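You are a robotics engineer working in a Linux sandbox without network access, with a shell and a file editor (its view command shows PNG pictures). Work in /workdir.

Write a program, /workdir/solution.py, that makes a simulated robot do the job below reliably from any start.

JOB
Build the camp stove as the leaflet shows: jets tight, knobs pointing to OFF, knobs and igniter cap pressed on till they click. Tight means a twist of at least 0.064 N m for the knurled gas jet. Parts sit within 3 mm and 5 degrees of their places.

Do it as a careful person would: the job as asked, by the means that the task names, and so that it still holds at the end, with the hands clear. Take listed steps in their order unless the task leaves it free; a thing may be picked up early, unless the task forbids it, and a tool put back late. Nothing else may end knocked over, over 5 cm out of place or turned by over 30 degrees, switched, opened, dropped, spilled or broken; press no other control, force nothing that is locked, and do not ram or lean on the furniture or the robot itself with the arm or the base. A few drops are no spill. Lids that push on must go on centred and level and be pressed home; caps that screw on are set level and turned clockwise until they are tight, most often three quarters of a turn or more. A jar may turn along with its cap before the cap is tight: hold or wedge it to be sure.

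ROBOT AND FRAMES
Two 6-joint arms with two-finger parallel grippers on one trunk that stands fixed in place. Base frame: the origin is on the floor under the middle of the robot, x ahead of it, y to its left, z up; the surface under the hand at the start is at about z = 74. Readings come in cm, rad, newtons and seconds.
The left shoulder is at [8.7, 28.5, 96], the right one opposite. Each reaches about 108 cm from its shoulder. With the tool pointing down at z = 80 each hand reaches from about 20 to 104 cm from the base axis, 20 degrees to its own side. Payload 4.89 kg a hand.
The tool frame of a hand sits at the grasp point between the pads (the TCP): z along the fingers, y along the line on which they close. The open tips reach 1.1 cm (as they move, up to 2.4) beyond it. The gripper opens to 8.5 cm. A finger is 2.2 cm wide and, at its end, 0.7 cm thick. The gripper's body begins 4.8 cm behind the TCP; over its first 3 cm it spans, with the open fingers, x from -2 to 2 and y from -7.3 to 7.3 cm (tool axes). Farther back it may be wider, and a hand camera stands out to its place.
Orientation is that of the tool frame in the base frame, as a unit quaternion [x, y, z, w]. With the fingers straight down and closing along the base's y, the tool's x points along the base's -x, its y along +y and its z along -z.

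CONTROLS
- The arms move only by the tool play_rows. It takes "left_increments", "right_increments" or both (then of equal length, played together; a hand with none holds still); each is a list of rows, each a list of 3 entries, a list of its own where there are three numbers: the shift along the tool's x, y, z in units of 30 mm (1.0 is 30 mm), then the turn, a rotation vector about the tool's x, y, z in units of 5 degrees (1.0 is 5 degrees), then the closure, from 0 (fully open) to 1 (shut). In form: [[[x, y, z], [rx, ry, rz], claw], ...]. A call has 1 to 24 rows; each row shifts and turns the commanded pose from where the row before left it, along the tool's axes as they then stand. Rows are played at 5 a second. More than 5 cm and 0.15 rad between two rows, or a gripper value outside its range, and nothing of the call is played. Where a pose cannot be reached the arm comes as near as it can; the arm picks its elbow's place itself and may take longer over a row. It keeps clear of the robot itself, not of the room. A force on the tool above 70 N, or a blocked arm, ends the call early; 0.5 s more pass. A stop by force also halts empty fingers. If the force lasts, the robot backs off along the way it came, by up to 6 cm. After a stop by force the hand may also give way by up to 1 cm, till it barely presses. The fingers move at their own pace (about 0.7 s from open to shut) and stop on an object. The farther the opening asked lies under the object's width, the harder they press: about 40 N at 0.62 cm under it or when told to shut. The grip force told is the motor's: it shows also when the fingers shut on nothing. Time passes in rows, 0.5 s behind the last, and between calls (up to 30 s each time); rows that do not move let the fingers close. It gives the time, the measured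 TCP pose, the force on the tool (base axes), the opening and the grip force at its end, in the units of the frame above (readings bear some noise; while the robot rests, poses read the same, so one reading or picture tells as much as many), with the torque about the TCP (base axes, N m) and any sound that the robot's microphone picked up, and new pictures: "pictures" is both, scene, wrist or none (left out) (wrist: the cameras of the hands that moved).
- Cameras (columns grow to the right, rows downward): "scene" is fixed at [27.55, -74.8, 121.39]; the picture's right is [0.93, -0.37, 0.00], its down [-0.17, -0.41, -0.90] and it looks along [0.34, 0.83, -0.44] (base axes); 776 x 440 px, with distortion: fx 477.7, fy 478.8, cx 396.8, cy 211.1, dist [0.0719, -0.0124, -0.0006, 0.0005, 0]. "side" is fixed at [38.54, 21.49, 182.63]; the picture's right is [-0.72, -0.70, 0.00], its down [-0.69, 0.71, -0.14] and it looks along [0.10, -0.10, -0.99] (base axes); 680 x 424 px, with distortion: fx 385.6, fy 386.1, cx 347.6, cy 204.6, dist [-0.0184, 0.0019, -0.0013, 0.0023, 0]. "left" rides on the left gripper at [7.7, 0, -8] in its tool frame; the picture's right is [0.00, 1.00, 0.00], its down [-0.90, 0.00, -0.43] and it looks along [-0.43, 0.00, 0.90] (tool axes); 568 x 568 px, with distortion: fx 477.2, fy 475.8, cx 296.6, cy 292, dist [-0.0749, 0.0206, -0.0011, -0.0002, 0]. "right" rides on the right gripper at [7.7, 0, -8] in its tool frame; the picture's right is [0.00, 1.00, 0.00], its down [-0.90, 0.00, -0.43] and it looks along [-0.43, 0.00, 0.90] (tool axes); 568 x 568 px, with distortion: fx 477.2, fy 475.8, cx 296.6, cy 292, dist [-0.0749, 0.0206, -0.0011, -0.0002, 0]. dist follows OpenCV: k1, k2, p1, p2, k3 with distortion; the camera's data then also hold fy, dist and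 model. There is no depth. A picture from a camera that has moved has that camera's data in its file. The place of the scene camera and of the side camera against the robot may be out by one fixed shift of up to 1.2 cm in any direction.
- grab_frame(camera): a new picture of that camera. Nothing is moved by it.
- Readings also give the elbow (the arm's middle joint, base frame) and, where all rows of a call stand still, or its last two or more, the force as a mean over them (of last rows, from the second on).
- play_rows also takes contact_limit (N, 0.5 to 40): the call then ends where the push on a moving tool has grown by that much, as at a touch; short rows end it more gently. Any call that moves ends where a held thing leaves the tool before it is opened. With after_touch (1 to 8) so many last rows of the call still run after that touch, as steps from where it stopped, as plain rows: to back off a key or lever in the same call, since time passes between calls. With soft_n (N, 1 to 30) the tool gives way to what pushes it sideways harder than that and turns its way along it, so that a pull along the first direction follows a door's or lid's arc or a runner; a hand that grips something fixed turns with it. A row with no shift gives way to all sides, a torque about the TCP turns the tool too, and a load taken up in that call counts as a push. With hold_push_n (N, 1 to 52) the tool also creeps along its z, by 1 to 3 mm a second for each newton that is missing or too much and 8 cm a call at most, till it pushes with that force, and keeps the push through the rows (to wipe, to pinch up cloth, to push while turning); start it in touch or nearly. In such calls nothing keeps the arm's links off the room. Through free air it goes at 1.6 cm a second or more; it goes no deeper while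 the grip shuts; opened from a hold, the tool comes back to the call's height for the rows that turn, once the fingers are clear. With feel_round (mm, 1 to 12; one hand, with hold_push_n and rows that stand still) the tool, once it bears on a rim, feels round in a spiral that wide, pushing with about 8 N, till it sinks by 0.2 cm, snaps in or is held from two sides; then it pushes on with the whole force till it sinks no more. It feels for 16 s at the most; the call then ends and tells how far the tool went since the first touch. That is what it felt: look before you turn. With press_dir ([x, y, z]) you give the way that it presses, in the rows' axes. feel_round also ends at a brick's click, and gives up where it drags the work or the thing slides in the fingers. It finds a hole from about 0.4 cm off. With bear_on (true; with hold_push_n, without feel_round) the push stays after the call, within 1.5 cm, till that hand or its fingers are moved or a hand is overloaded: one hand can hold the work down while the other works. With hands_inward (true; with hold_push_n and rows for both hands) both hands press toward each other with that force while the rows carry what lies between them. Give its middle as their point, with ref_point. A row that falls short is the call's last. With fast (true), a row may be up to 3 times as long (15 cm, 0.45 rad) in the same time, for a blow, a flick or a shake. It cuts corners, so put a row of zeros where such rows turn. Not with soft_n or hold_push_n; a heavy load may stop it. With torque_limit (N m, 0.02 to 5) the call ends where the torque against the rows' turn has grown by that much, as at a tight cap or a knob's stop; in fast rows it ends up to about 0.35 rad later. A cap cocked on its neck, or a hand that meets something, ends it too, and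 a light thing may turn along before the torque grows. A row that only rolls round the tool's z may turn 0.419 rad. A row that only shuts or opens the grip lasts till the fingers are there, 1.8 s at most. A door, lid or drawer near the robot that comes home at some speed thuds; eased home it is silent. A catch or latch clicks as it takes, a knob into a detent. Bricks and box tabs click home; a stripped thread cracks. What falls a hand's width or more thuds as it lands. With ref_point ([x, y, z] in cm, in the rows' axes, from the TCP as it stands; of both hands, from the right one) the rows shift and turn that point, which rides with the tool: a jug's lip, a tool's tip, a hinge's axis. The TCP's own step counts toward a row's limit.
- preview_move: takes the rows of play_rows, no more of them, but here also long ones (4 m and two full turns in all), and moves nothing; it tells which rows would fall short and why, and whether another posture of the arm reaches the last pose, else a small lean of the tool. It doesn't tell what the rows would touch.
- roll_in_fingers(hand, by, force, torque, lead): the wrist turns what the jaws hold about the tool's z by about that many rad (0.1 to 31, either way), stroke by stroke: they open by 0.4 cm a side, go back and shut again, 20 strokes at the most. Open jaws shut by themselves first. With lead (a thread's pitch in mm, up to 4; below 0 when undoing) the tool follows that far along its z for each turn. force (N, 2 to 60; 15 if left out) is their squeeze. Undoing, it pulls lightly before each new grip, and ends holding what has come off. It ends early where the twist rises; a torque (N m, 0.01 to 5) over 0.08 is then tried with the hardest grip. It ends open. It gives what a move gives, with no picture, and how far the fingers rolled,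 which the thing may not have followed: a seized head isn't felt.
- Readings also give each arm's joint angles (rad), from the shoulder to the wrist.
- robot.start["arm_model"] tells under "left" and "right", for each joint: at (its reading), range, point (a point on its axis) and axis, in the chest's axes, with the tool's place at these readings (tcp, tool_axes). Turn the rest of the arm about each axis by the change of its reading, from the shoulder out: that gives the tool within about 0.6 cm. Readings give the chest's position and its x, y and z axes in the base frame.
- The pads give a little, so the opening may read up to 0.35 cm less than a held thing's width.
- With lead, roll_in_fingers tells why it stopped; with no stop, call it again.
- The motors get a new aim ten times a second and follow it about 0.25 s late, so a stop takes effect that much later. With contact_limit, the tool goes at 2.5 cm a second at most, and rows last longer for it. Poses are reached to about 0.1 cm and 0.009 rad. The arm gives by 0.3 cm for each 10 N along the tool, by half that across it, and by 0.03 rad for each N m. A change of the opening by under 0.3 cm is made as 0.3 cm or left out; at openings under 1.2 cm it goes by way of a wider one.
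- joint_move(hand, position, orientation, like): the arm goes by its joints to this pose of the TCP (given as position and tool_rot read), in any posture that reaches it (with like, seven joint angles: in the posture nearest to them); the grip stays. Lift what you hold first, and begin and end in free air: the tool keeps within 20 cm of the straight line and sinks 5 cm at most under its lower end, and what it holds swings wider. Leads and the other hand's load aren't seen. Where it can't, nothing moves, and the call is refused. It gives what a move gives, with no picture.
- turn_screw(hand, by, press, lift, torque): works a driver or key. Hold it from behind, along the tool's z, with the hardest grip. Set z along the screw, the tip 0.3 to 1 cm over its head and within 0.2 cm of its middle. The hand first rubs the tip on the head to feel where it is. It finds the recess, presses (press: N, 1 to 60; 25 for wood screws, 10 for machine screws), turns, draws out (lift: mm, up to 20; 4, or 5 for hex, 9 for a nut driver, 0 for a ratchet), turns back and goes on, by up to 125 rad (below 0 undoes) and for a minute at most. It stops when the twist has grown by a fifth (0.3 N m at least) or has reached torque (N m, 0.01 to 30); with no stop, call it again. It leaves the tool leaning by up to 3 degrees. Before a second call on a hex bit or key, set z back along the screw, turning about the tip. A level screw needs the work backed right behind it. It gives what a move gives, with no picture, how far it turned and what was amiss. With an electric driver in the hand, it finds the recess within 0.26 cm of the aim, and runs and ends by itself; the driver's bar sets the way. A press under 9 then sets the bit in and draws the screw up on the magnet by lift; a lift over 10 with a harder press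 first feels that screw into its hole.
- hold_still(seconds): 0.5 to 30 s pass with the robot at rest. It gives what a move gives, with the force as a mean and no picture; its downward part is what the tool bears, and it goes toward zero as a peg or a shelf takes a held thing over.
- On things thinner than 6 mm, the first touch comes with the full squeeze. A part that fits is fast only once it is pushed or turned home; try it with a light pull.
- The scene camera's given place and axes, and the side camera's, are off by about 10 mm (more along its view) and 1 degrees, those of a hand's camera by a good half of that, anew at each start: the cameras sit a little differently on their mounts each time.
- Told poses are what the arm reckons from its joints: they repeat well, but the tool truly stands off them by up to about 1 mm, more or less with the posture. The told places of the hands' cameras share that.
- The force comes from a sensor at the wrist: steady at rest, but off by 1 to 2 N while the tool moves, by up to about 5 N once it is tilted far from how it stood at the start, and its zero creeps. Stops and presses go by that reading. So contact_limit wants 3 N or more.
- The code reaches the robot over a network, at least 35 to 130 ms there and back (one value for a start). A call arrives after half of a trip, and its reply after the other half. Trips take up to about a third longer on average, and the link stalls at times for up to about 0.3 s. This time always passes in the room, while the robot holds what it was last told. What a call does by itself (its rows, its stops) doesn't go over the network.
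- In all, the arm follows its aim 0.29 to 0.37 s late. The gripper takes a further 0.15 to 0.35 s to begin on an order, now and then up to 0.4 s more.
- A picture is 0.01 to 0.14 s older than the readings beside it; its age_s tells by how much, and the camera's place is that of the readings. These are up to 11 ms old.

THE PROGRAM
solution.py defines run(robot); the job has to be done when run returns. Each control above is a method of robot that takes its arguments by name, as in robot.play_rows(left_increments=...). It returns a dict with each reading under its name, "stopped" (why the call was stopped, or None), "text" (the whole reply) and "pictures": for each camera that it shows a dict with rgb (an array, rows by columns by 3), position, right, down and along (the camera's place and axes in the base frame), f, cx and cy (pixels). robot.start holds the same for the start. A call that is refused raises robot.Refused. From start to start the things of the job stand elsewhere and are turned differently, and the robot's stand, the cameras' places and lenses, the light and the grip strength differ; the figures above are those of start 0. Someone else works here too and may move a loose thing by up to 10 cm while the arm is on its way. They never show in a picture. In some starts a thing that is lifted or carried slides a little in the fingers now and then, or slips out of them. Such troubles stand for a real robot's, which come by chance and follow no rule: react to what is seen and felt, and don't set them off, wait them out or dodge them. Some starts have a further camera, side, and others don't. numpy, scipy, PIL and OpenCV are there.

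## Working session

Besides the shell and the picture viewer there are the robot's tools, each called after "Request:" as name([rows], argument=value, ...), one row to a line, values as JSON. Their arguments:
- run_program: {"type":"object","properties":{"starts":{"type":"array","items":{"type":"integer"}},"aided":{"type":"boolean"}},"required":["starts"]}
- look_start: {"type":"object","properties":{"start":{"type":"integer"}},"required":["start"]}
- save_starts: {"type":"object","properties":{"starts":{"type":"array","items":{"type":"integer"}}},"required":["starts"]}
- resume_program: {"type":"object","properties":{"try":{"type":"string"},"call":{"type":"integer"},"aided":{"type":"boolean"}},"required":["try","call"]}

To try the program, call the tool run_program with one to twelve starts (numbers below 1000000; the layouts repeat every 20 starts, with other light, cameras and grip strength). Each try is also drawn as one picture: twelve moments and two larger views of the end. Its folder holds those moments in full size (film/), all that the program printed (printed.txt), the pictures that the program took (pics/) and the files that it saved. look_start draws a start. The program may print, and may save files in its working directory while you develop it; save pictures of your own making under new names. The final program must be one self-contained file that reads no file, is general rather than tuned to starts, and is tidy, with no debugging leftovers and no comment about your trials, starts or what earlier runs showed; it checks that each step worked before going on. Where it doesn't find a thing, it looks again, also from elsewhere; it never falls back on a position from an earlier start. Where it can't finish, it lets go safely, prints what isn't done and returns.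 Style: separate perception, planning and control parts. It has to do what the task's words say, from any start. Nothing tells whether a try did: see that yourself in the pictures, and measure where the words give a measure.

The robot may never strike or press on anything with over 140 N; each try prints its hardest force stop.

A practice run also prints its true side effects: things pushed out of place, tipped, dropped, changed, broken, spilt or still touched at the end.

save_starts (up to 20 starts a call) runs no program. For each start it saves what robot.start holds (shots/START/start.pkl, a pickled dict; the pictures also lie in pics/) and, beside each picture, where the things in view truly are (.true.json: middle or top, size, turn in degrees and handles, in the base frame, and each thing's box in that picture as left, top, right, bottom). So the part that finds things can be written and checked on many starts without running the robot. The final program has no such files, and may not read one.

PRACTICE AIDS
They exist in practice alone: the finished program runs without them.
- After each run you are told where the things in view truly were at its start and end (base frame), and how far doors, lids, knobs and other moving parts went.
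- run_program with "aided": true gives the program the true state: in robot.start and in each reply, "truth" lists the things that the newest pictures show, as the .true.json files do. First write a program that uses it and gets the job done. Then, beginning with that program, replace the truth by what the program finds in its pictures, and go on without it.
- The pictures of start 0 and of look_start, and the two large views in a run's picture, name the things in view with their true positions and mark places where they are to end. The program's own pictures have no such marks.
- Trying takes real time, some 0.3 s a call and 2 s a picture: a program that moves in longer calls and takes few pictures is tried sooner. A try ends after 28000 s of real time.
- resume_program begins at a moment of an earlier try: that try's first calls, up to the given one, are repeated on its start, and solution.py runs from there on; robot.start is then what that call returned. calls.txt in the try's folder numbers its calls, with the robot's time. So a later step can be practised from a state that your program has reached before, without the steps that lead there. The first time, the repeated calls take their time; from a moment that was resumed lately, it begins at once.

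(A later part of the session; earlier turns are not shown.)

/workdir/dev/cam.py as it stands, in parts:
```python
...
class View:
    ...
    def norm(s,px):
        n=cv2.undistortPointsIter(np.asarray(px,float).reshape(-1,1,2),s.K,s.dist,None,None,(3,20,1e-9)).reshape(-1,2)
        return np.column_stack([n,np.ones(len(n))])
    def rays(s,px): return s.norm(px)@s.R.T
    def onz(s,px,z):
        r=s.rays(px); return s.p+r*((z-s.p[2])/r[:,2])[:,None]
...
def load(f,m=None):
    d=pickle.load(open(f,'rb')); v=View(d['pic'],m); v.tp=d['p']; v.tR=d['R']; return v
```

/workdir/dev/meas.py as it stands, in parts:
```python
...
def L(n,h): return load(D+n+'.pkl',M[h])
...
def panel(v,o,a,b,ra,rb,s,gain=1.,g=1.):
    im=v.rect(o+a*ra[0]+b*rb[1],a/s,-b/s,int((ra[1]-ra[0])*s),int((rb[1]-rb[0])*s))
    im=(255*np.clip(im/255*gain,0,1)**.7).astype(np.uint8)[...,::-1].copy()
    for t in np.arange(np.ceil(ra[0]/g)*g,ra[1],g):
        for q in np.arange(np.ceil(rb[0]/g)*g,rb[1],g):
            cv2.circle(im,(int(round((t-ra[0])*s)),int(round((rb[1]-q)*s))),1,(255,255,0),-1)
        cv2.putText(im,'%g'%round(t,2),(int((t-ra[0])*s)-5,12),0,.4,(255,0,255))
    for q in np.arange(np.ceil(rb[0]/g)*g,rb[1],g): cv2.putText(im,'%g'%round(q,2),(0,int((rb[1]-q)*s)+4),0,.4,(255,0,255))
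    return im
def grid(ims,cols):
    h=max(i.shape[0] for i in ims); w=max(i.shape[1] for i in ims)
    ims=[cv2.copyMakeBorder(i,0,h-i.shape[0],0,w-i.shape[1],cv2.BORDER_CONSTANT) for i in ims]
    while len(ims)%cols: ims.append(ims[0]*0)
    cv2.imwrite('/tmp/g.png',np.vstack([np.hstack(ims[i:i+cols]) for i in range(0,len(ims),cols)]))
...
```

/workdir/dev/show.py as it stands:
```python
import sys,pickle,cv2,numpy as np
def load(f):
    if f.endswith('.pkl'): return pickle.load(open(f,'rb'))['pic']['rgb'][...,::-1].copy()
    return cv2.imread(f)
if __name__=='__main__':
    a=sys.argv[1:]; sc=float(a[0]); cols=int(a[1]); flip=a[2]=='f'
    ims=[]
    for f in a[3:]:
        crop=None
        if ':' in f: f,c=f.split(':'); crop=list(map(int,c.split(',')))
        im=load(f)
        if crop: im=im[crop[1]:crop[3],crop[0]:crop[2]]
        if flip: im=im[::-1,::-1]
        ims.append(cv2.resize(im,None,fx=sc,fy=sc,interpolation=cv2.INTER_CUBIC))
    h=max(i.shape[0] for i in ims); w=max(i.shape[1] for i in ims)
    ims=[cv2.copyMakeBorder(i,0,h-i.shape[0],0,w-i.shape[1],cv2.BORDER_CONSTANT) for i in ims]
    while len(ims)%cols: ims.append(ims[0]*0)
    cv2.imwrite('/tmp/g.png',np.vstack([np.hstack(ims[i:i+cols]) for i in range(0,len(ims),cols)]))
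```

View /tmp/g.png

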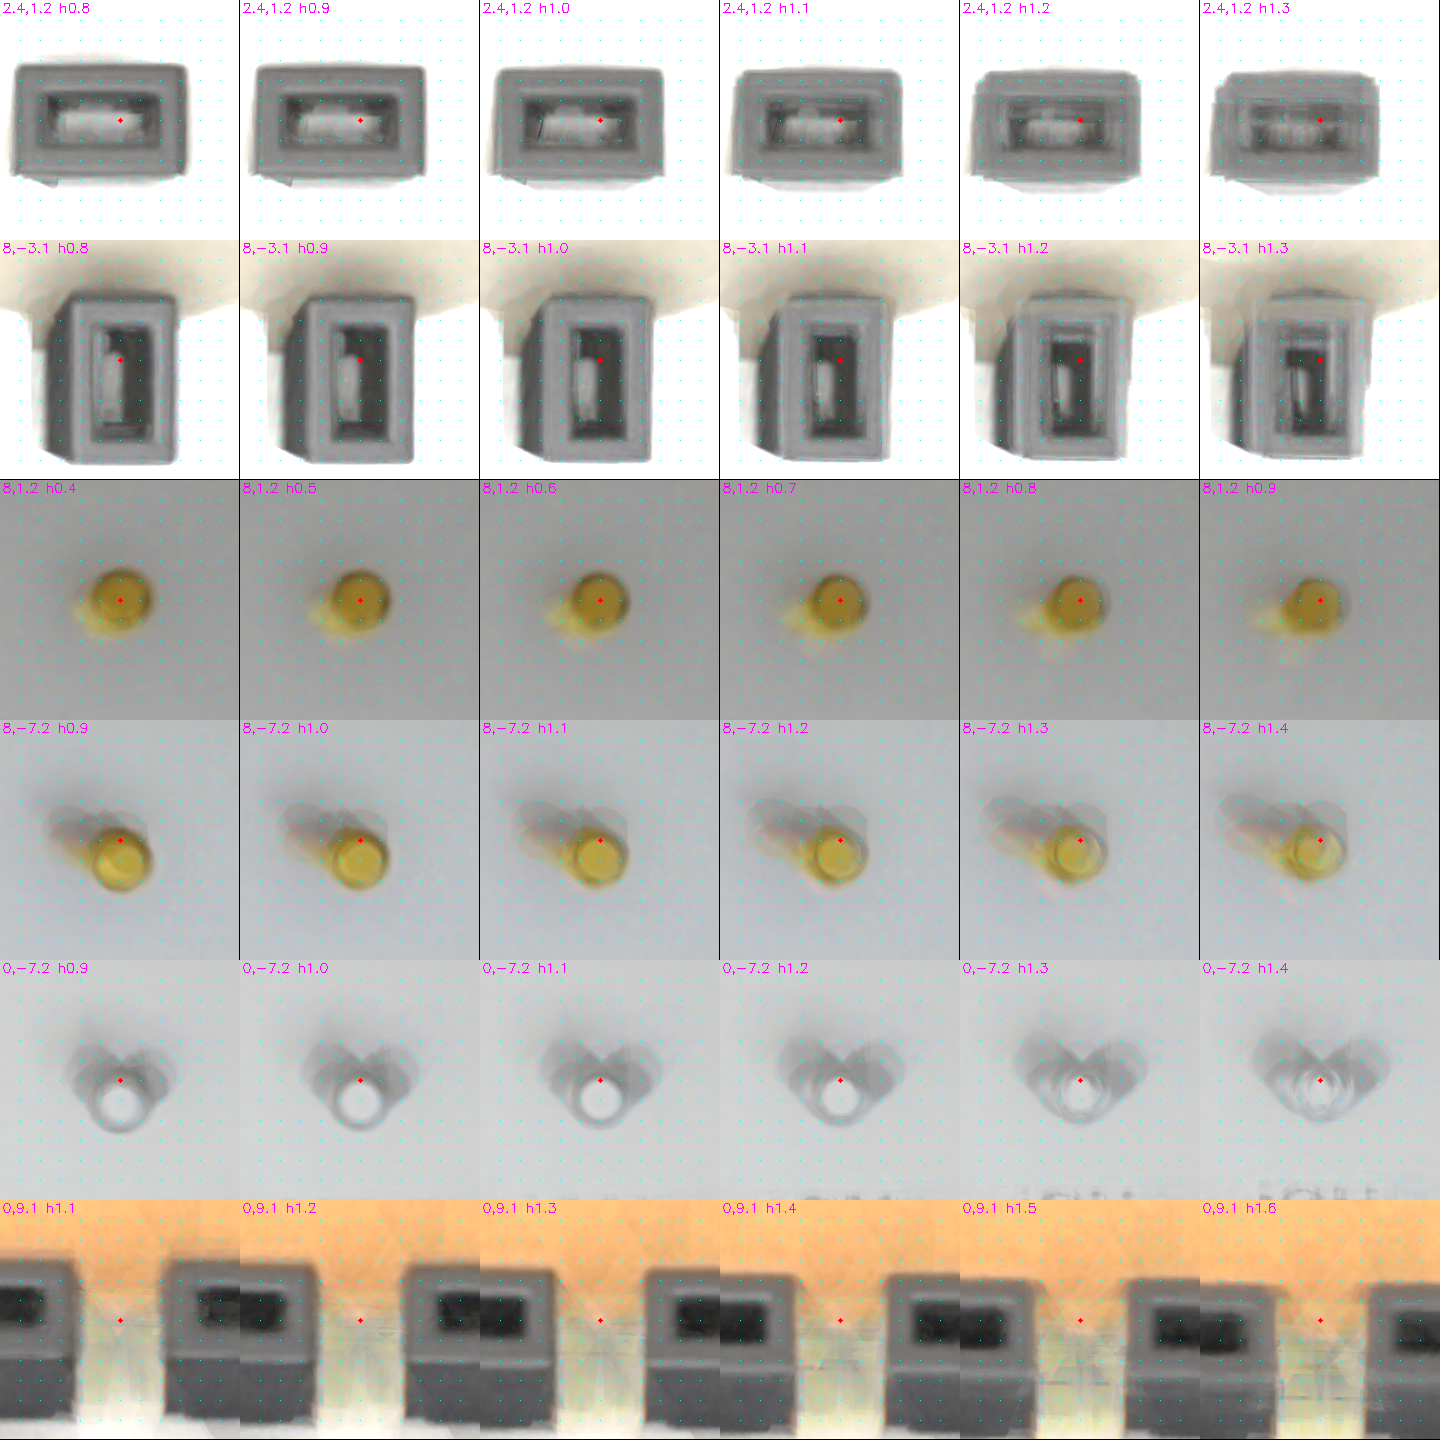

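```bash
cd /workdir; sed -i 's/int((ra\[1\]-ra\[0\])\*s)/round((ra[1]-ra[0])*s)/g; s/int((rb\[1\]-rb\[0\])\*s)/round((rb[1]-rb[0])*s)/g' dev/meas.py; python3 /tmp/a.py && echo ok
```

```text
ok
```

View /tmp/g.png

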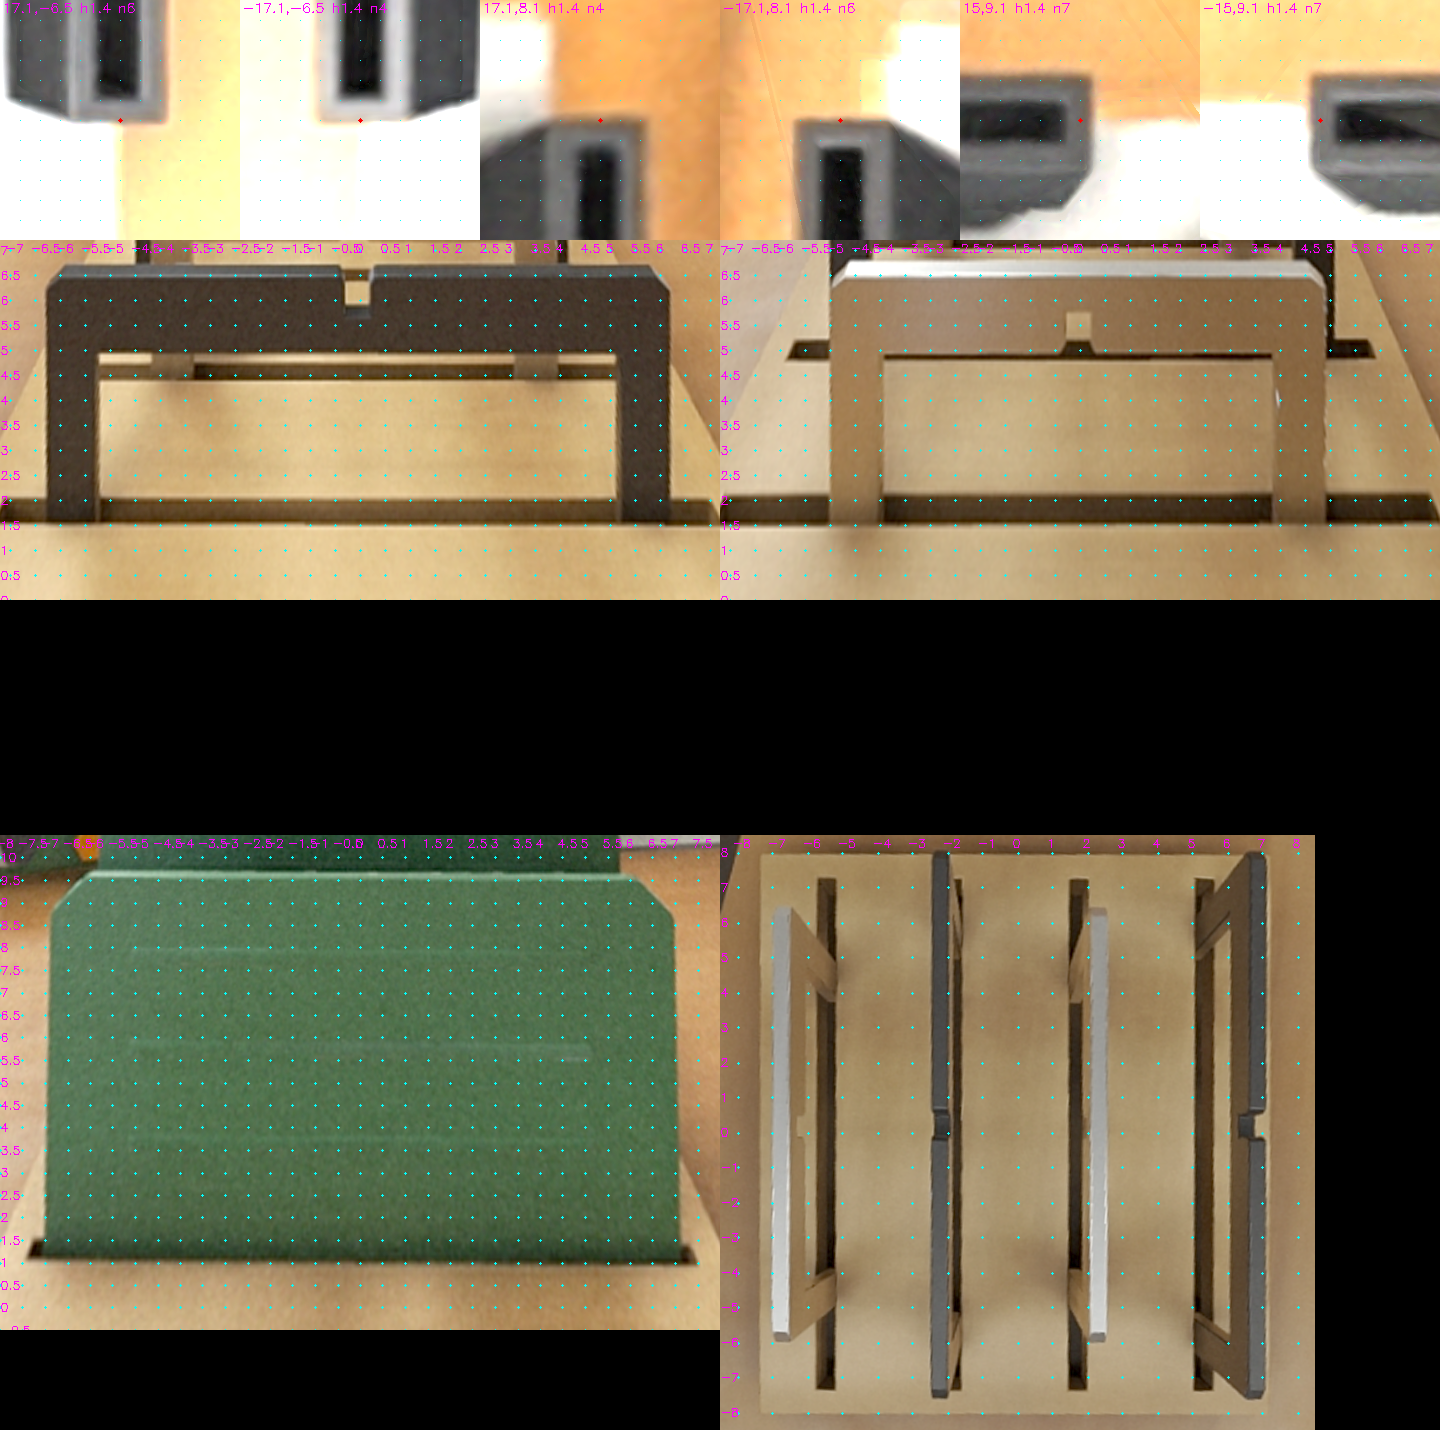

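```bash
cd /workdir
cat > /tmp/a.py <<'E'
import sys; sys.path.insert(0,'/workdir/dev')
from meas import *
def tri(*a):
    rs=[(v.p,v.rays([px])[0]) for v,px in a]; rs=[(o,r/np.linalg.norm(r)) for o,r in rs]
    A=sum(np.eye(3)-np.outer(r,r) for o,r in rs);b=sum((np.eye(3)-np.outer(r,r))@o for o,r in rs);return np.linalg.solve(A,b).round(2)
def px(X,Y): return (176+239-((X%384+.5)/1.6-.5),172+239-((Y%384+.5)/1.6-.5))
j0,j1,k0,k1=L('jet0','r'),L('jet1','r'),L('knob0','l'),L('knob1','l')
print('jet',tri((j0,px(1240,213)),(j1,px(1255,578))))
print('cap',tri((j0,px(1422,172)),(j1,px(1409,551))))
print('knob',tri((k0,px(1848,203)),(k1,px(1837,579))),tri((k0,px(1912,178)),(k1,px(1886,562))))
v=L('cl0','l'); print(O,U)
s0=load('/workdir/runs/002_start0/s0.pkl',M['l'])
print(s0.onz([(567-144/1.6,567-748/1.6),(567-278/1.6,567-770/1.6)],75.8))
E
python3 /tmp/a.py
```

```text
jet [40.02 -9.26 75.28]
cap [ 40.92 -13.16  75.44]
knob [39.29 11.05 75.82] [39.79  9.76 75.95]
[56.31849933  3.97533541 78.83498527] [ 0.02439344 -0.99970244  0.        ]
[[40.29131189 17.74532179 75.8       ]
 [39.26957082 10.88041417 75.8       ]]
```

```bash
cd /workdir; cat > dev/base.py <<'E'
import numpy as np, cv2, pickle, time
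from scipy.spatial.transform import Rotation as Rot
np.set_printoptions(precision=3, suppress=True, linewidth=200)
DOWN = np.diag([-1., 1., -1.]); Z=np.array([0,0,1.])
def rz(a): return Rot.from_euler('z', a, degrees=True).as_matrix()
def ry(a): return Rot.from_euler('y', a, degrees=True).as_matrix()
def rx(a): return Rot.from_euler('x', a, degrees=True).as_matrix()
class Arm:
    def __init__(s, robot, side):
        s.r, s.side = robot, side
        s.take(robot.start); s.sync(); s.claw=0 if s.w>8.4 else min(1,1-(s.w-.7)/8.5) if robot.start[side+'_gripper_force']>5 else 1-s.w/8.5
    def sync(s): s.ap,s.aR=s.p.copy(),s.R.copy()
    def take(s, rep):
        s.rep = rep
        s.p = np.array(rep[s.side + '_position'], float)
        s.R = Rot.from_quat(rep[s.side + '_tool_rot']).as_matrix()
        s.f = np.array(rep[s.side + '_ft_force']); s.m = np.array(rep[s.side + '_moment'])
        s.w = rep[s.side + '_gripper_width']; s.g=rep[s.side+'_gripper_force']
        return rep
    def rows(s, p, R, claw, step=4., ang=.13):
        rv = Rot.from_matrix(s.aR.T @ R).as_rotvec()
        d = np.array(p, float) - s.ap
        n = max(1, int(np.ceil(max(np.linalg.norm(d) / step, np.linalg.norm(rv) / ang))))
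        out = []
        for i in range(n):
            Ri = s.aR @ Rot.from_rotvec(rv * i / n).as_matrix()
            out.append([list(Ri.T @ d / n / 3), list(np.degrees(rv / n) / 5), claw])
        return out
    def play(s, rows, **k):
        return s.take(s.r.play_rows(**{s.side + '_increments': rows}, **k))
    def go(s, p, R=None, claw=None, step=4., still=0, **k):
        R = s.aR if R is None else R
        if claw is not None: s.claw = claw
        rows = s.rows(p, R, s.claw, step)+[[[0,0,0],[0,0,0],s.claw]]*still
        s.ap,s.aR=np.array(p,float),R
        for i in range(0, len(rows), 24):
            rep = s.play(rows[i:i + 24], **k)
            if rep['stopped']: print('STOP', rep['stopped']); s.sync(); break
        return rep
    def grip(s,w):
        s.claw=float(np.clip(1-w/8.5,0,1)); return s.play([[[0,0,0],[0,0,0],s.claw]])
    def say(s,t):
        extra=[l for l in s.rep['text'].split('\n') if not l.startswith(('left','right','chest','clock'))]
        print(t,'p',s.p,'err',s.p-s.ap,'rot',np.degrees(Rot.from_matrix(s.R@s.aR.T).as_rotvec()).round(1),'f',s.f,'m',s.m,'w',s.w,s.g,*extra)
    def snap(s, name, **kw):
        rep = s.r.grab_frame(camera=s.side)
        pic = rep['pictures'][s.side]
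        pickle.dump(dict(pic=pic, p=s.p, R=s.R, truth=rep.get('truth'),**kw), open(name + '.pkl', 'wb'))
        return pic
    def view(s, target, dist, R):
        along = R @ np.array([-.43, 0, .9028])
        cam = np.array(target) - along * dist
        s.go(cam - R @ np.array([7.7, 0, -8]), R, still=1)
def tip(w): return 1.1+np.sqrt(5.715**2-(w/2-.51)**2)-4.32
E
cat dev/base.py > solution.py; cat >> solution.py <<'E'
def run(robot):
    L, R = Arm(robot, 'left'), Arm(robot, 'right')
    R.go([48,-14,90]); 
    E=[]
    for k in range(10):
        R.go([48,-14,89-k*.5]); E.append(R.p-R.ap)
    print(np.array(E).T); E=[]
    for k in range(8):
        R.go([48+.15*k,-14,84.5]); E.append(R.p-R.ap)
    print(np.array(E).T)
    for w in (8.5,5,1.4,0):
        R.go([45,-35-0,80]) if w==8.5 else None
        R.grip(w); R.say('grip %g'%w)
        R.go([45,-35,74+tip(w)+.6],still=2); R.say('above')
        R.go([45,-35,74+tip(w)-.8],step=.1,contact_limit=4); R.say('touch')
        R.take(robot.hold_still(seconds=.5)); R.say('still')
        R.go(R.ap-.2*Z,still=2); R.say('more')
        R.go(R.ap+2.5*Z,still=1); R.say('up')
    def show(A,B,name,sg):
        A.go(A.ap+[0,0,12]); A.say('lifted'); A.snap(name+'_own',w=A.w)
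        A.go([48,-6*sg,100],DOWN)
        Rv=rz(-90*sg)@ry(-64.5)@DOWN
        B.go([48,35*sg,108],Rv)
        B.view([48,-6*sg,98],24,Rv); B.snap(name+'_side',op=A.p,oR=A.R)
        if name in ('jet','knob'):
            A.go([48,-6*sg,100],rz(90*sg)@DOWN,still=1);B.snap(name+'_side2',op=A.p,oR=A.R)
        A.go([48,-6*sg,100],rx(55*sg)@DOWN,still=1); B.snap(name+'_under',op=A.p,oR=A.R)
        A.go([48,-6*sg,100],DOWN)
    for name,xy,d,z0 in [('jet',(40.02,-9.26),1.4,.2),('cap',(40.92,-13.16),1.8,.5),('cup',(75,-8.8),4.4,1.2),('ring',(48,-25.5),5.2,.7),('cover',(53.1,-35.6),4.6,.8),('knob',(39.29,11.0),3.2,.6)]:
        A,B,sg=(R,L,1) if name!='knob' else (L,R,-1)
        if name=='knob': R.go([45,-40,105],DOWN); L.go([45,30,105],DOWN)
        A.go([*xy,92],DOWN); A.grip(d+2)
        g=np.array([*xy,74+tip(d)+z0])
        A.go(g+2*Z); A.go(g,step=.5,contact_limit=8); A.say(name)
        A.grip(d-.7); A.say('shut')
        show(A,B,name,sg)
        A.go([*xy,92]); A.go(g+1*Z); A.go(g,step=.3,contact_limit=5); A.say('down'); A.grip(d+2); A.go([*xy,92])
E
```

```text
(no output)
```

Request:
run_program(starts=[0], aided=true)

```text
start 0: the program ran to its end; ended at 237 s after 164 calls; force stops 0; side effects: none; picture: runs/004_start0/film.png
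truly, at the start (base frame, cm): stove case middle [56.3, 3.1, 77.1], turned -89.0 degrees; wind shield middle [71.6, -22.7, 79.2], turned -10.0 degrees; wind shield middle [71.0, -26.3, 79.2], turned -10.0 degrees; wind shield middle [70.3, -29.8, 79.2], turned -10.0 degrees; wind shield middle [69.7, -33.4, 79.2], turned -10.0 degrees; long pot bar middle [68.3, 41.1, 77.7], turned -5.0 degrees; short pot bar middle [68.0, 37.5, 77.7], turned -5.0 degrees; burner cup middle [58.2, 52.2, 75.2], turned 85.0 degrees; flame ring middle [51.2, 41.4, 74.7], turned -26.0 degrees; burner cover middle [41.6, 41.8, 74.7], turned 158.0 degrees; long pot bar middle [67.7, 33.9, 77.7], turned -5.0 degrees; short pot bar middle [67.4, 30.3, 77.7], turned -5.0 degrees; burner cup middle [75.0, -8.8, 75.2], turned 162.0 degrees; flame ring middle [48.0, -25.5, 74.7], turned 8.0 degrees; burner cover middle [53.1, -35.6, 74.7], turned 3.0 degrees; knurled gas jet middle [73.9, 20.9, 74.7], turned -122.0 degrees
truly, at the end (base frame, cm): stove case middle [56.3, 3.1, 77.1], turned -89.0 degrees; wind shield middle [71.6, -22.7, 79.2], turned -10.0 degrees; wind shield middle [71.0, -26.3, 79.2], turned -10.0 degrees; wind shield middle [70.3, -29.8, 79.2], turned -10.0 degrees; wind shield middle [69.7, -33.4, 79.2], turned -10.0 degrees; long pot bar middle [68.3, 41.1, 77.7], turned -5.0 degrees; short pot bar middle [68.0, 37.5, 77.7], turned -5.0 degrees; burner cup middle [58.2, 52.2, 75.2], turned 85.0 degrees; flame ring middle [51.2, 41.4, 74.7], turned -26.0 degrees; burner cover middle [41.6, 41.8, 74.7], turned 158.0 degrees; long pot bar middle [67.7, 33.9, 77.7], turned -5.0 degrees; short pot bar middle [67.4, 30.3, 77.7], turned -5.0 degrees; burner cup middle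 [75.0, -8.9, 75.2], turned 163.0 degrees; flame ring middle [48.0, -25.6, 74.7], turned 9.0 degrees; burner cover middle [53.1, -35.7, 74.7], turned 3.0 degrees; knurled gas jet middle [73.9, 20.9, 74.7], turned -122.0 degrees
[-0.3  0.2 -0.2] f [-0.5 -0.1 -0.2] m [-0.01 -0.08  0.  ] w 3.81 0.0
shut p [ 40.84 -13.18  76.97] err [-0.08  -0.02  -0.012] rot [-0.2  0.2 -0.2] f [-0.3  0.   0. ] m [-0.02 -0.05  0.  ] w 1.76 39.4
lifted p [ 40.81 -13.21  88.91] err [-0.11  -0.05  -0.072] rot [-0.3  0.2 -0.2] f [-0.6  0.  -0.2] m [-0.01 -0.11 -0.02] w 1.76 39.5
down p [ 40.82 -13.23  76.98] err [-0.1   -0.07  -0.002] rot [ 0.1  0.  -0.1] f [ 0.1  0.2 -0.1] m [-0.05  0.    0.  ] w 1.76 39.9
cup p [74.94 -8.92 77.34] err [-0.06  -0.12  -0.099] rot [ 0.1  0.1 -0.1] f [-0.3 -0.1  0.2] m [-0.01 -0.04 -0.01] w 6.48 0.0
shut p [74.95 -8.92 77.35] err [-0.05  -0.12  -0.089] rot [ 0.2  0.1 -0.1] f [-0.1  0.1  0.3] m [-0.03  0.   -0.02] w 4.29 30.9
lifted p [74.97 -8.92 89.34] err [-0.03  -0.12  -0.099] rot [ 0.1  0.2 -0.1] f [-0.1 -0.1 -1.3] m [-0.01 -0.01 -0.01] w 4.29 31.0
down p [74.97 -8.88 77.33] err [-0.03  -0.08  -0.109] rot [-0.1  0.1  0. ] f [-0.1 -0.5  0.2] m [ 0.06 -0.01 -0.01] w 4.29 30.9
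ring p [ 47.91 -25.62  76.82] err [-0.09  -0.12   0.021] rot [0. 0. 0.] f [-0.3 -0.3 -0.6] m [ 0.04 -0.04  0.01] w 7.2 0.0
shut p [ 47.91 -25.63  76.82] err [-0.09  -0.13   0.021] rot [ 0.   0.  -0.1] f [-0.3 -0.1 -0.2] m [ 0.   -0.03  0.01] w 5.12 39.1
lifted p [ 47.85 -25.62  88.84] err [-0.15  -0.12   0.041] rot [ 0.   0.  -0.1] f [-0.5  0.  -2.4] m [ 0.   -0.08 -0.02] w 5.12 38.6
down p [ 47.89 -25.61  76.82] err [-0.11  -0.11   0.021] rot [-0.3  0.  -0.1] f [-0.1  0.1 -0.5] m [-0.03 -0.04  0.01] w 5.12 38.4
cover p [ 53.01 -35.69  77.01] err [-0.09  -0.09   0.003] rot [0.1 0.2 0. ] f [ 0.6 -0.3  0.2] m [0.04 0.09 0.01] w 6.64 0.0
shut p [ 53.01 -35.69  77.03] err [-0.09  -0.09   0.023] rot [0.1 0.1 0. ] f [ 0.2 -0.3  0.1] m [0.02 0.05 0.  ] w 4.61 38.5
lifted p [ 52.93 -35.69  88.97] err [-0.17  -0.09  -0.037] rot [ 0.1  0.2 -0.1] f [-0.7 -1.  -0.7] m [ 0.13 -0.12 -0.01] w 4.61 38.5
down p [ 53.01 -35.69  77.05] err [-0.09  -0.09   0.043] rot [ 0.   0.1 -0.1] f [ 0.5 -0.3  0.6] m [ 0.03  0.05 -0.01] w 4.61 38.5
knob p [39.28 10.98 76.93] err [-0.01 -0.02 -0.06] rot [ 0.1  0.  -0.1] f [ 0.  -0.3  0.4] m [0.03 0.01 0.03] w 5.25 0.1
shut p [39.28 10.98 76.94] err [-0.01 -0.02 -0.05] rot [ 0.1  0.  -0.1] f [ 0.2 -0.2  0.5] m [0.02 0.02 0.02] w 3.17 34.1
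lifted p [39.31 10.97 88.96] err [ 0.02 -0.03 -0.03] rot [ 0.1  0.1 -0.1] f [-0.5 -0.3 -0.4] m [ 0.04 -0.07 -0.01] w 3.17 34.4
down p [39.3  10.99 76.94] err [ 0.01 -0.01 -0.05] rot [ 0.1 -0.1  0. ] f [0.  0.2 0.4] m [-0.03 -0.01  0.02] w 3.17 34.3
```

```bash
cd /workdir/runs/004_start0; head -36 printed.txt | cut -c1-260; python3 ../../dev/show.py 1.5 6 n $(for n in jet cap knob cup ring cover; do echo ${n}_side.pkl:196,192,396,392; done) $(for n in jet cap knob cup ring cover; do echo ${n}_under.pkl:196,152,396,352; done); cp /tmp/g.png /tmp/g1.png;  python3 ../../dev/show.py 0.7 6 n $(for n in jet cap knob cup ring cover; do echo ${n}_own.pkl:80,200,508,568; done); python3 -c "
import cv2,numpy as np
a,b=cv2.imread('/tmp/g1.png'),cv2.imread('/tmp/g.png'); cv2.imwrite('/tmp/g.png',np.vstack([a,b[:,:1800]]))"
```

```text
[[-0.03 -0.05 -0.02 -0.02  0.    0.01  0.01  0.    0.02  0.03]
 [ 0.06  0.06  0.07  0.07  0.1   0.07  0.07  0.08  0.08  0.12]
 [ 0.02  0.03  0.01 -0.02  0.02 -0.03  0.04 -0.01 -0.02  0.03]]
[[ 0.03 -0.03  0.02 -0.03 -0.06  0.01  0.01  0.  ]
 [ 0.12  0.05  0.07  0.03  0.09 -0.01  0.05  0.01]
 [ 0.04 -0.06 -0.05 -0.05 -0.06 -0.02 -0.02 -0.01]]
grip 8.5 p [ 45.01 -34.94  79.99] err [ 0.01  0.06 -0.01] rot [0. 0. 0.] f [-0.9 -0.2  0.1] m [ 0.02 -0.15  0.01] w 8.51 0.1
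above p [ 45.03 -34.93  75.7 ] err [ 0.03   0.07  -0.001] rot [0. 0. 0.] f [0.3 0.1 0.6] m [-0.02  0.01 -0.01] w 8.51 0.1
STOP stopped in row 8 (right hand): the force on the tool changed by as much as was asked; the commanded pose now lies on the row's line, as far along as the tool got
touch p [ 45.04 -34.93  75.1 ] err [0. 0. 0.] rot [0. 0. 0.] f [-0.3 -0.2  0.8] m [ 0.04 -0.06 -0.02] w 8.51 0.0 stopped in row 8 (right hand): the force on the tool changed by as much as was asked; the commanded pose now lies on the row's line, as far along a
still p [ 45.05 -34.93  75.11] err [0.01 0.   0.01] rot [ 0.  -0.1  0. ] f [-0.2 -0.4  0.6] m [ 0.06 -0.03 -0.02] w 8.51 0.1
more p [ 45.06 -34.94  75.09] err [ 0.02 -0.01  0.19] rot [ 0.  -0.1  0. ] f [-0.4 -0.7  5.5] m [ 0.11  0.05 -0.01] w 8.56 0.6
up p [ 45.02 -34.92  77.36] err [-0.02  0.01 -0.04] rot [ 0.  -0.1  0. ] f [ 0.1 -0.4  0.2] m [ 0.05  0.   -0.03] w 8.51 0.0
grip 5 p [ 45.02 -34.92  77.37] err [-0.02  0.01 -0.03] rot [ 0.  -0.1  0. ] f [-0.1 -0.3  0. ] m [ 0.05 -0.03 -0.03] w 4.99 0.1
above p [ 44.99 -35.05  76.73] err [-0.01  -0.05  -0.007] rot [ 0.  -0.1  0. ] f [ 0.2 -0.4 -0.5] m [0.06 0.   0.02] w 5.04 0.0
STOP stopped in row 9 (right hand): the force on the tool changed by as much as was asked; the commanded pose now lies on the row's line, as far along as the tool got
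touch p [ 45.01 -35.03  76.08] err [0. 0. 0.] rot [0. 0. 0.] f [-0.3  0.1 -1. ] m [-0.04 -0.07  0.  ] w 5.04 0.0 stopped in row 9 (right hand): the force on the tool changed by as much as was asked; the commanded pose now lies on the row's line, as far along a
still p [ 45.01 -35.03  76.09] err [0.   0.   0.01] rot [0. 0. 0.] f [-0.3  0.  -0.8] m [-0.02 -0.06  0.01] w 5.04 0.2
more p [ 45.01 -35.03  76.08] err [0.  0.  0.2] rot [0. 0. 0.] f [-1.3  0.2  4.6] m [-0.04 -0.01  0.  ] w 5.04 0.4
up p [ 44.99 -35.04  78.33] err [-0.02 -0.01 -0.05] rot [0.1 0.1 0. ] f [ 0.9  0.4 -0.6] m [-0.07  0.11 -0.03] w 5.04 0.0
grip 1.4 p [ 44.99 -35.04  78.34] err [-0.02 -0.01 -0.04] rot [0. 0. 0.] f [ 0.9  0.3 -0.7] m [-0.05  0.12 -0.02] w 1.44 0.1
above p [ 44.94 -34.99  77.07] err [-0.06   0.01  -0.022] rot [0. 0. 0.] f [-0.1 -0.4  0. ] m [ 0.04 -0.04 -0.01] w 1.44 0.1
STOP stopped in row 9 (right hand): the force on the tool changed by as much as was asked; the commanded pose now lies on the row's line, as far along as the tool got
touch p [ 44.95 -35.02  76.42] err [0. 0. 0.] rot [0. 0. 0.] f [ 0.3 -0.4  0.7] m [ 0.08  0.02 -0.01] w 1.41 0.1 stopped in row 9 (right hand): the force on the tool changed by as much as was asked; the commanded pose now lies on the row's line, as far along a
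still p [ 44.95 -35.02  76.42] err [0. 0. 0.] rot [0. 0. 0.] f [ 0.5 -0.1  0.3] m [ 0.05  0.06 -0.02] w 1.44 0.1
more p [ 44.95 -35.02  76.42] err [0.  0.  0.2] rot [0. 0. 0.] f [-1.1  0.   6. ] m [ 0.04  0.05 -0.01] w 1.44 0.0
up p [ 44.94 -35.01  78.7 ] err [-0.01  0.01 -0.02] rot [0. 0. 0.] f [-0.2  0.4 -0.9] m [-0.08 -0.03 -0.01] w 1.44 0.1
grip 0 p [ 44.94 -35.01  78.7 ] err [-0.01  0.01 -0.02] rot [0.1 0.  0. ] f [-0.1  0.5 -1.2] m [-0.09 -0.01  0.  ] w 0.0 29.5
above p [ 45.04 -34.95  77.11] err [0.04  0.05  0.038] rot [0. 0. 0.] f [ 0.3 -0.1  0. ] m [ 0.    0.03 -0.01] w 0.0 29.2
STOP stopped in row 10 (right hand): the force on the tool changed by as much as was asked; the commanded pose now lies on the row's line, as far along as the tool got
touch p [ 45.03 -34.93  76.39] err [0. 0. 0.] rot [0. 0. 0.] f [0.7 0.2 0.4] m [-0.03  0.08  0.01] w 0.0 29.7 stopped in row 10 (right hand): the force on the tool changed by as much as was asked; the commanded pose now lies on the row's line, as far along as 
still p [ 45.03 -34.93  76.39] err [0. 0. 0.] rot [-0.1  0.   0. ] f [0.6 0.8 0.7] m [-0.12  0.07  0.01] w 0.0 29.8
more p [ 45.03 -34.93  76.39] err [0.  0.  0.2] rot [-0.1  0.   0. ] f [-0.5  0.4  6.2] m [-0.06  0.14  0.02] w 0.0 30.2
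up p [ 45.01 -34.96  78.72] err [-0.02 -0.03  0.03] rot [0. 0. 0.] f [ 1.  -0.2 -0.4] m [ 0.01  0.15 -0.02] w 0.0 29.8
jet p [39.98 -9.34 76.6 ] err [-0.04  -0.08  -0.092] rot [0.  0.1 0. ] f [-0.6  0.1  0.3] m [-0.04 -0.12  0.  ] w 3.39 0.0
shut p [39.98 -9.34 76.6 ] err [-0.04  -0.08  -0.092] rot [0.  0.1 0. ] f [-0.5 -0.3  0.5] m [ 0.01 -0.11  0.  ] w 1.41 39.6
```

View /tmp/g.png

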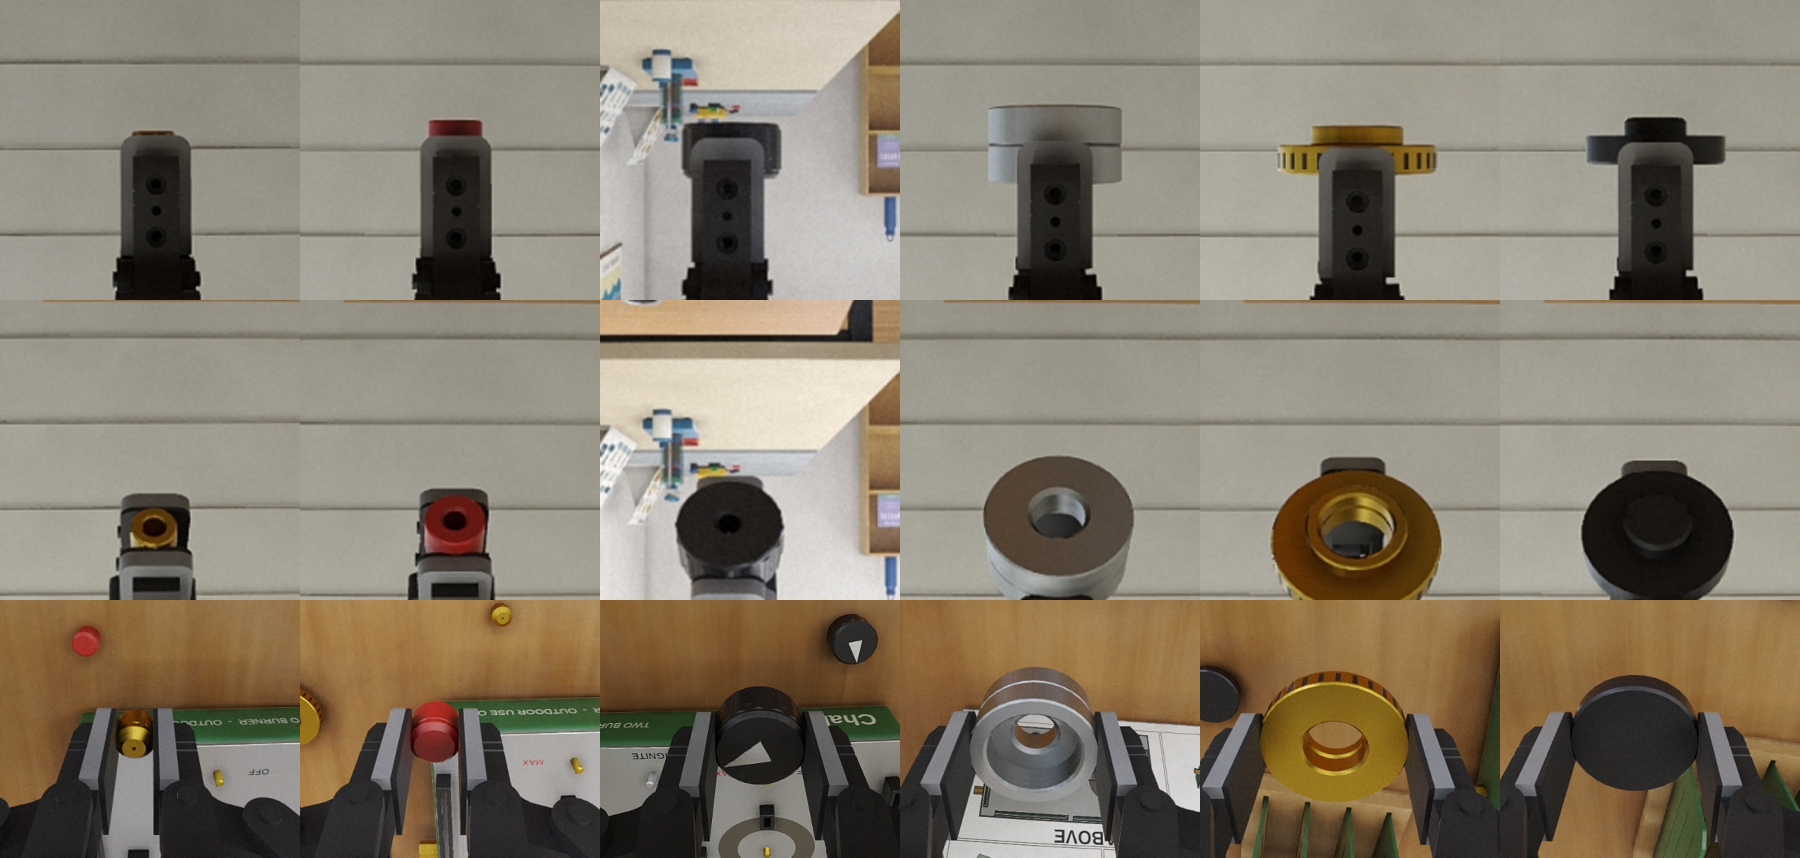

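```bash
cd /workdir
sed -i 's/return 1.1+np.sqrt(5.715\*\*2-(w\/2-.51)\*\*2)-4.32/return 1.1+.95*(np.sqrt(5.715**2-(w\/2-.51)**2)-4.32)/' dev/base.py
cat > /tmp/a.py <<'E'
import sys; sys.path.insert(0,'/workdir/dev')
from meas import *
D4='/workdir/runs/004_start0/'
def tip(w): return 1.1+np.sqrt(5.715**2-(w/2-.51)**2)-4.32
ims=[];ims2=[]
for n,d,z0,h in [('jet_side2',1.4,.2,'l'),('cap_side',1.8,.5,'l'),('knob_side2',3.2,.6,'r'),('cup_side',4.4,1.2,'l'),('ring_side',5.2,.7,'l'),('cover_side',4.6,.8,'l')]:
    v=load(D4+n+'.pkl',M[h]); q=pickle.load(open(D4+n+'.pkl','rb'))
    ims.append(panel(v,q['op']-Z*(tip(d)+z0-.08),np.array([1.,0,0]),Z,(-3,3),(-.6,2.8),100,1.3,.2 if 0 else .5))
for n,d,hh,h in [('ring0',(48,-25.5),1.5,'r'),('cup0',(75,-8.8),2.4,'r'),('knob0',(39.29,11.0),1.8,'l')]:
    ims.append(panel(L(n,h),np.array([*d,74+hh]),np.array([1.,0,0]),np.array([0,1.,0]),(-3,3),(-1.7,1.7),100,1.3,.5))
grid(ims,3)
E
python3 /tmp/a.py
```

```text
(no output)
```

View /tmp/g.png

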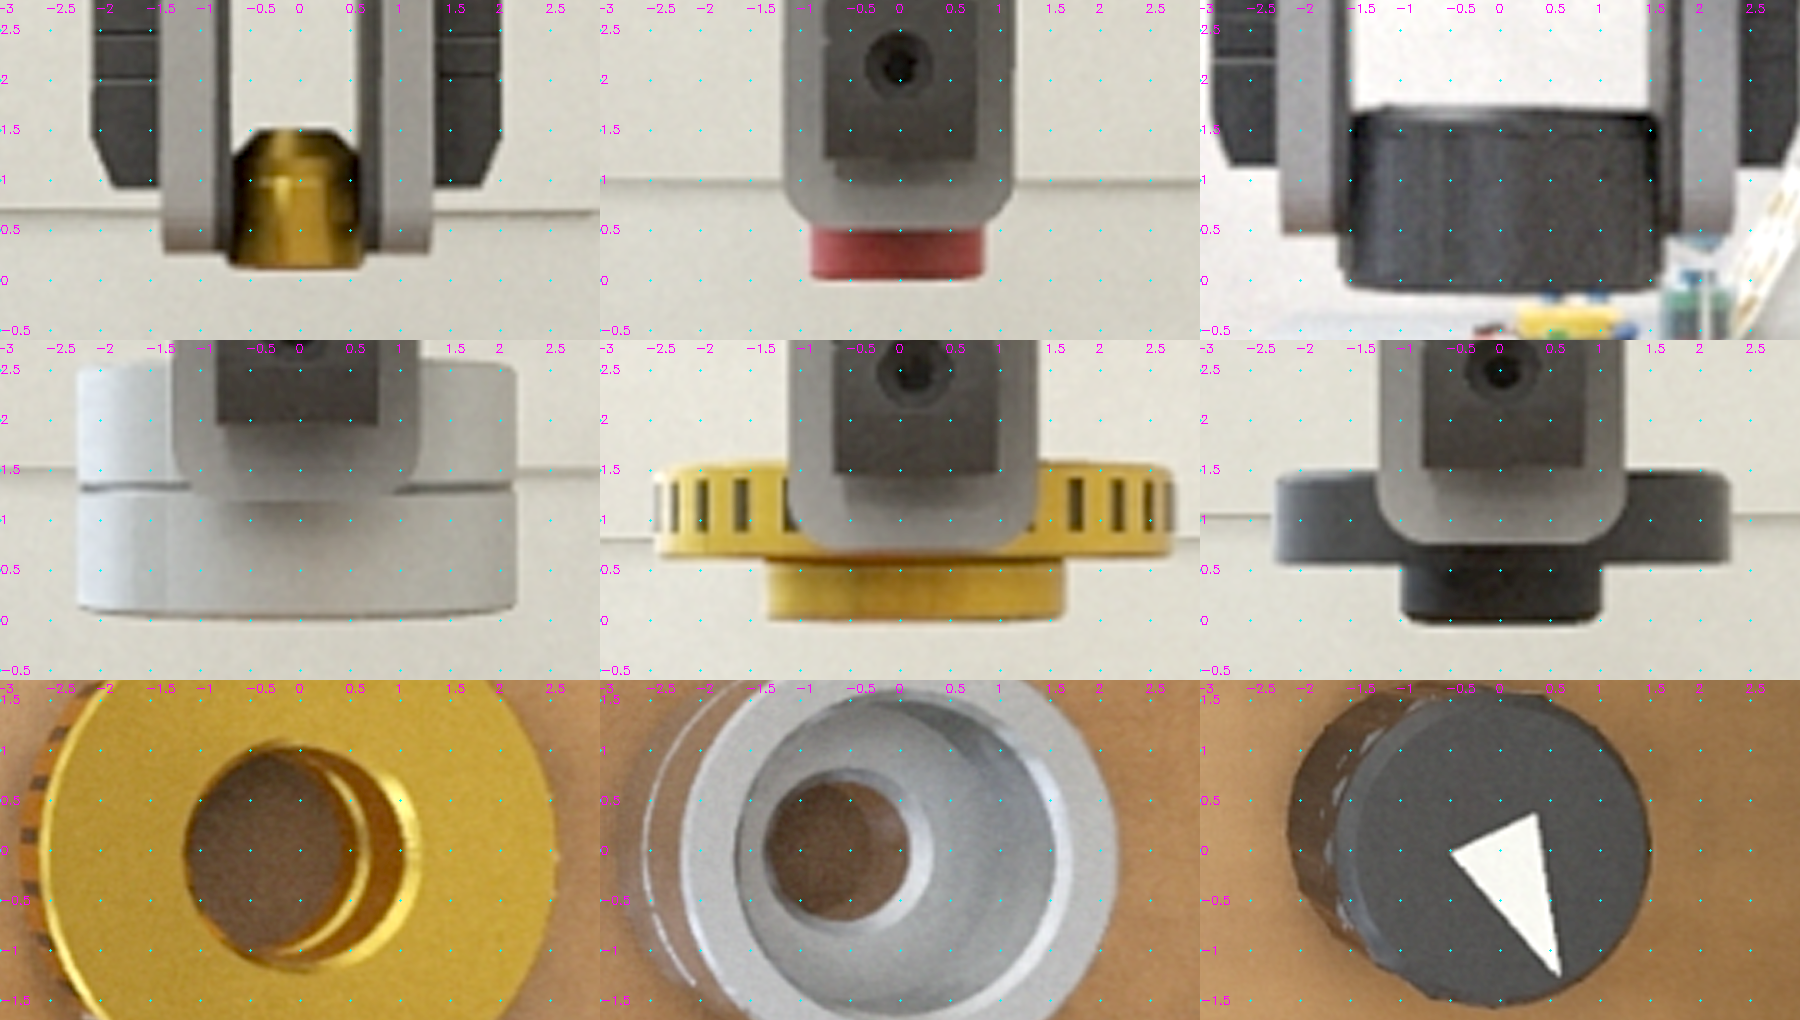

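```bash
cd /workdir
python3 - <<'E'
import re
s=open('/workdir/dev/base.py').read()
s=s.replace("""        s.ap,s.aR=np.array(p,float),R
""","""        p0=s.ap; s.ap,s.aR=np.array(p,float),R
""").replace("""print('STOP', rep['stopped']); s.sync(); break""","""
                d=s.ap-p0; d/=np.linalg.norm(d)+1e-9
                if 'on the row' in rep['stopped']: s.ap=p0+d*((s.p-p0)@d)
                else: print('STOP', rep['stopped']); s.sync()
                break""").replace("if rep['stopped']: \n","if rep['stopped']:\n").replace("'chest','clock'))]","'chest','clock')) and 'as was asked' not in l]+['TOUCH']*bool(s.rep['stopped'])")
s+='''
O=np.array([56.318,3.975,78.835]); U=rz(-88.6)[:,0]; W=rz(-88.6)[:,1]
def S(u,v,h=0): return O+u*U+v*W+h*Z
def fix(A):
    e=A.p-A.ap; A.ap=A.ap+e*[1,1,0]
def pick(A,xy,d,z0,R=DOWN,name=''):
    A.go([*xy,96],R); A.grip(d+2)
    g=np.array([*xy,74+tip(d)+z0])
    A.go(g+2*Z,still=1); A.go(g,step=.5,contact_limit=8)
    A.grip(d-.8); A.say('shut '+name); off=np.array([*xy,74])-A.p; A.off=A.aR.T@off
    A.go([*xy,96])
def put(A,seat,R,gap,lim=5):
    t=seat-R@A.off
    A.go([t[0],t[1],96],R); A.go(t+(gap+.5)*Z,still=2); A.say('over'); 
    A.go(t-.3*Z,step=.1,contact_limit=lim); A.say('touch'); print('   height',(A.p+A.R@A.off-seat))
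    return t
'''
open('/workdir/dev/base.py','w').write(s)
E
cat dev/base.py > solution.py; cat >> solution.py <<'E'
def run(robot):
    L, R = Arm(robot, 'left'), Arm(robot, 'right')
    for A,xy,u in ((R,(40.02,-9.26),8),(L,(73.9,20.9),-8)):
        pick(A,xy,1.4,.3)
        t=put(A,S(u,1.2),DOWN,.7,4)
        A.snap('jet_on'+A.side)
        A.go(A.ap-.25*Z,still=2); A.say('push'); print('   height',(A.p-t))
        if A is R:
            for k in range(8):
                A.take(robot.roll_in_fingers(hand=A.side,by=6.28,lead=1.,torque=.09)); A.say('roll'); print('   height',(A.p-t)); A.snap('jet_roll%d'%k)
                if 'twist' in A.rep['text'] and k>0: break
            A.sync(); A.claw=1-A.w/8.5
        else:
            for k in range(8):
                A.go(A.ap-.01*Z,rz(-20)@A.aR,still=2); A.say('turn'); print('   height',(A.p-t))
            A.grip(3)
        A.go(A.ap+12*Z); A.go([50,-40*np.sign(u),100],DOWN)
    L.view(S(0,1.2,0),22,ry(-25)@DOWN); L.snap('after')
E
```

```text
(no output)
```

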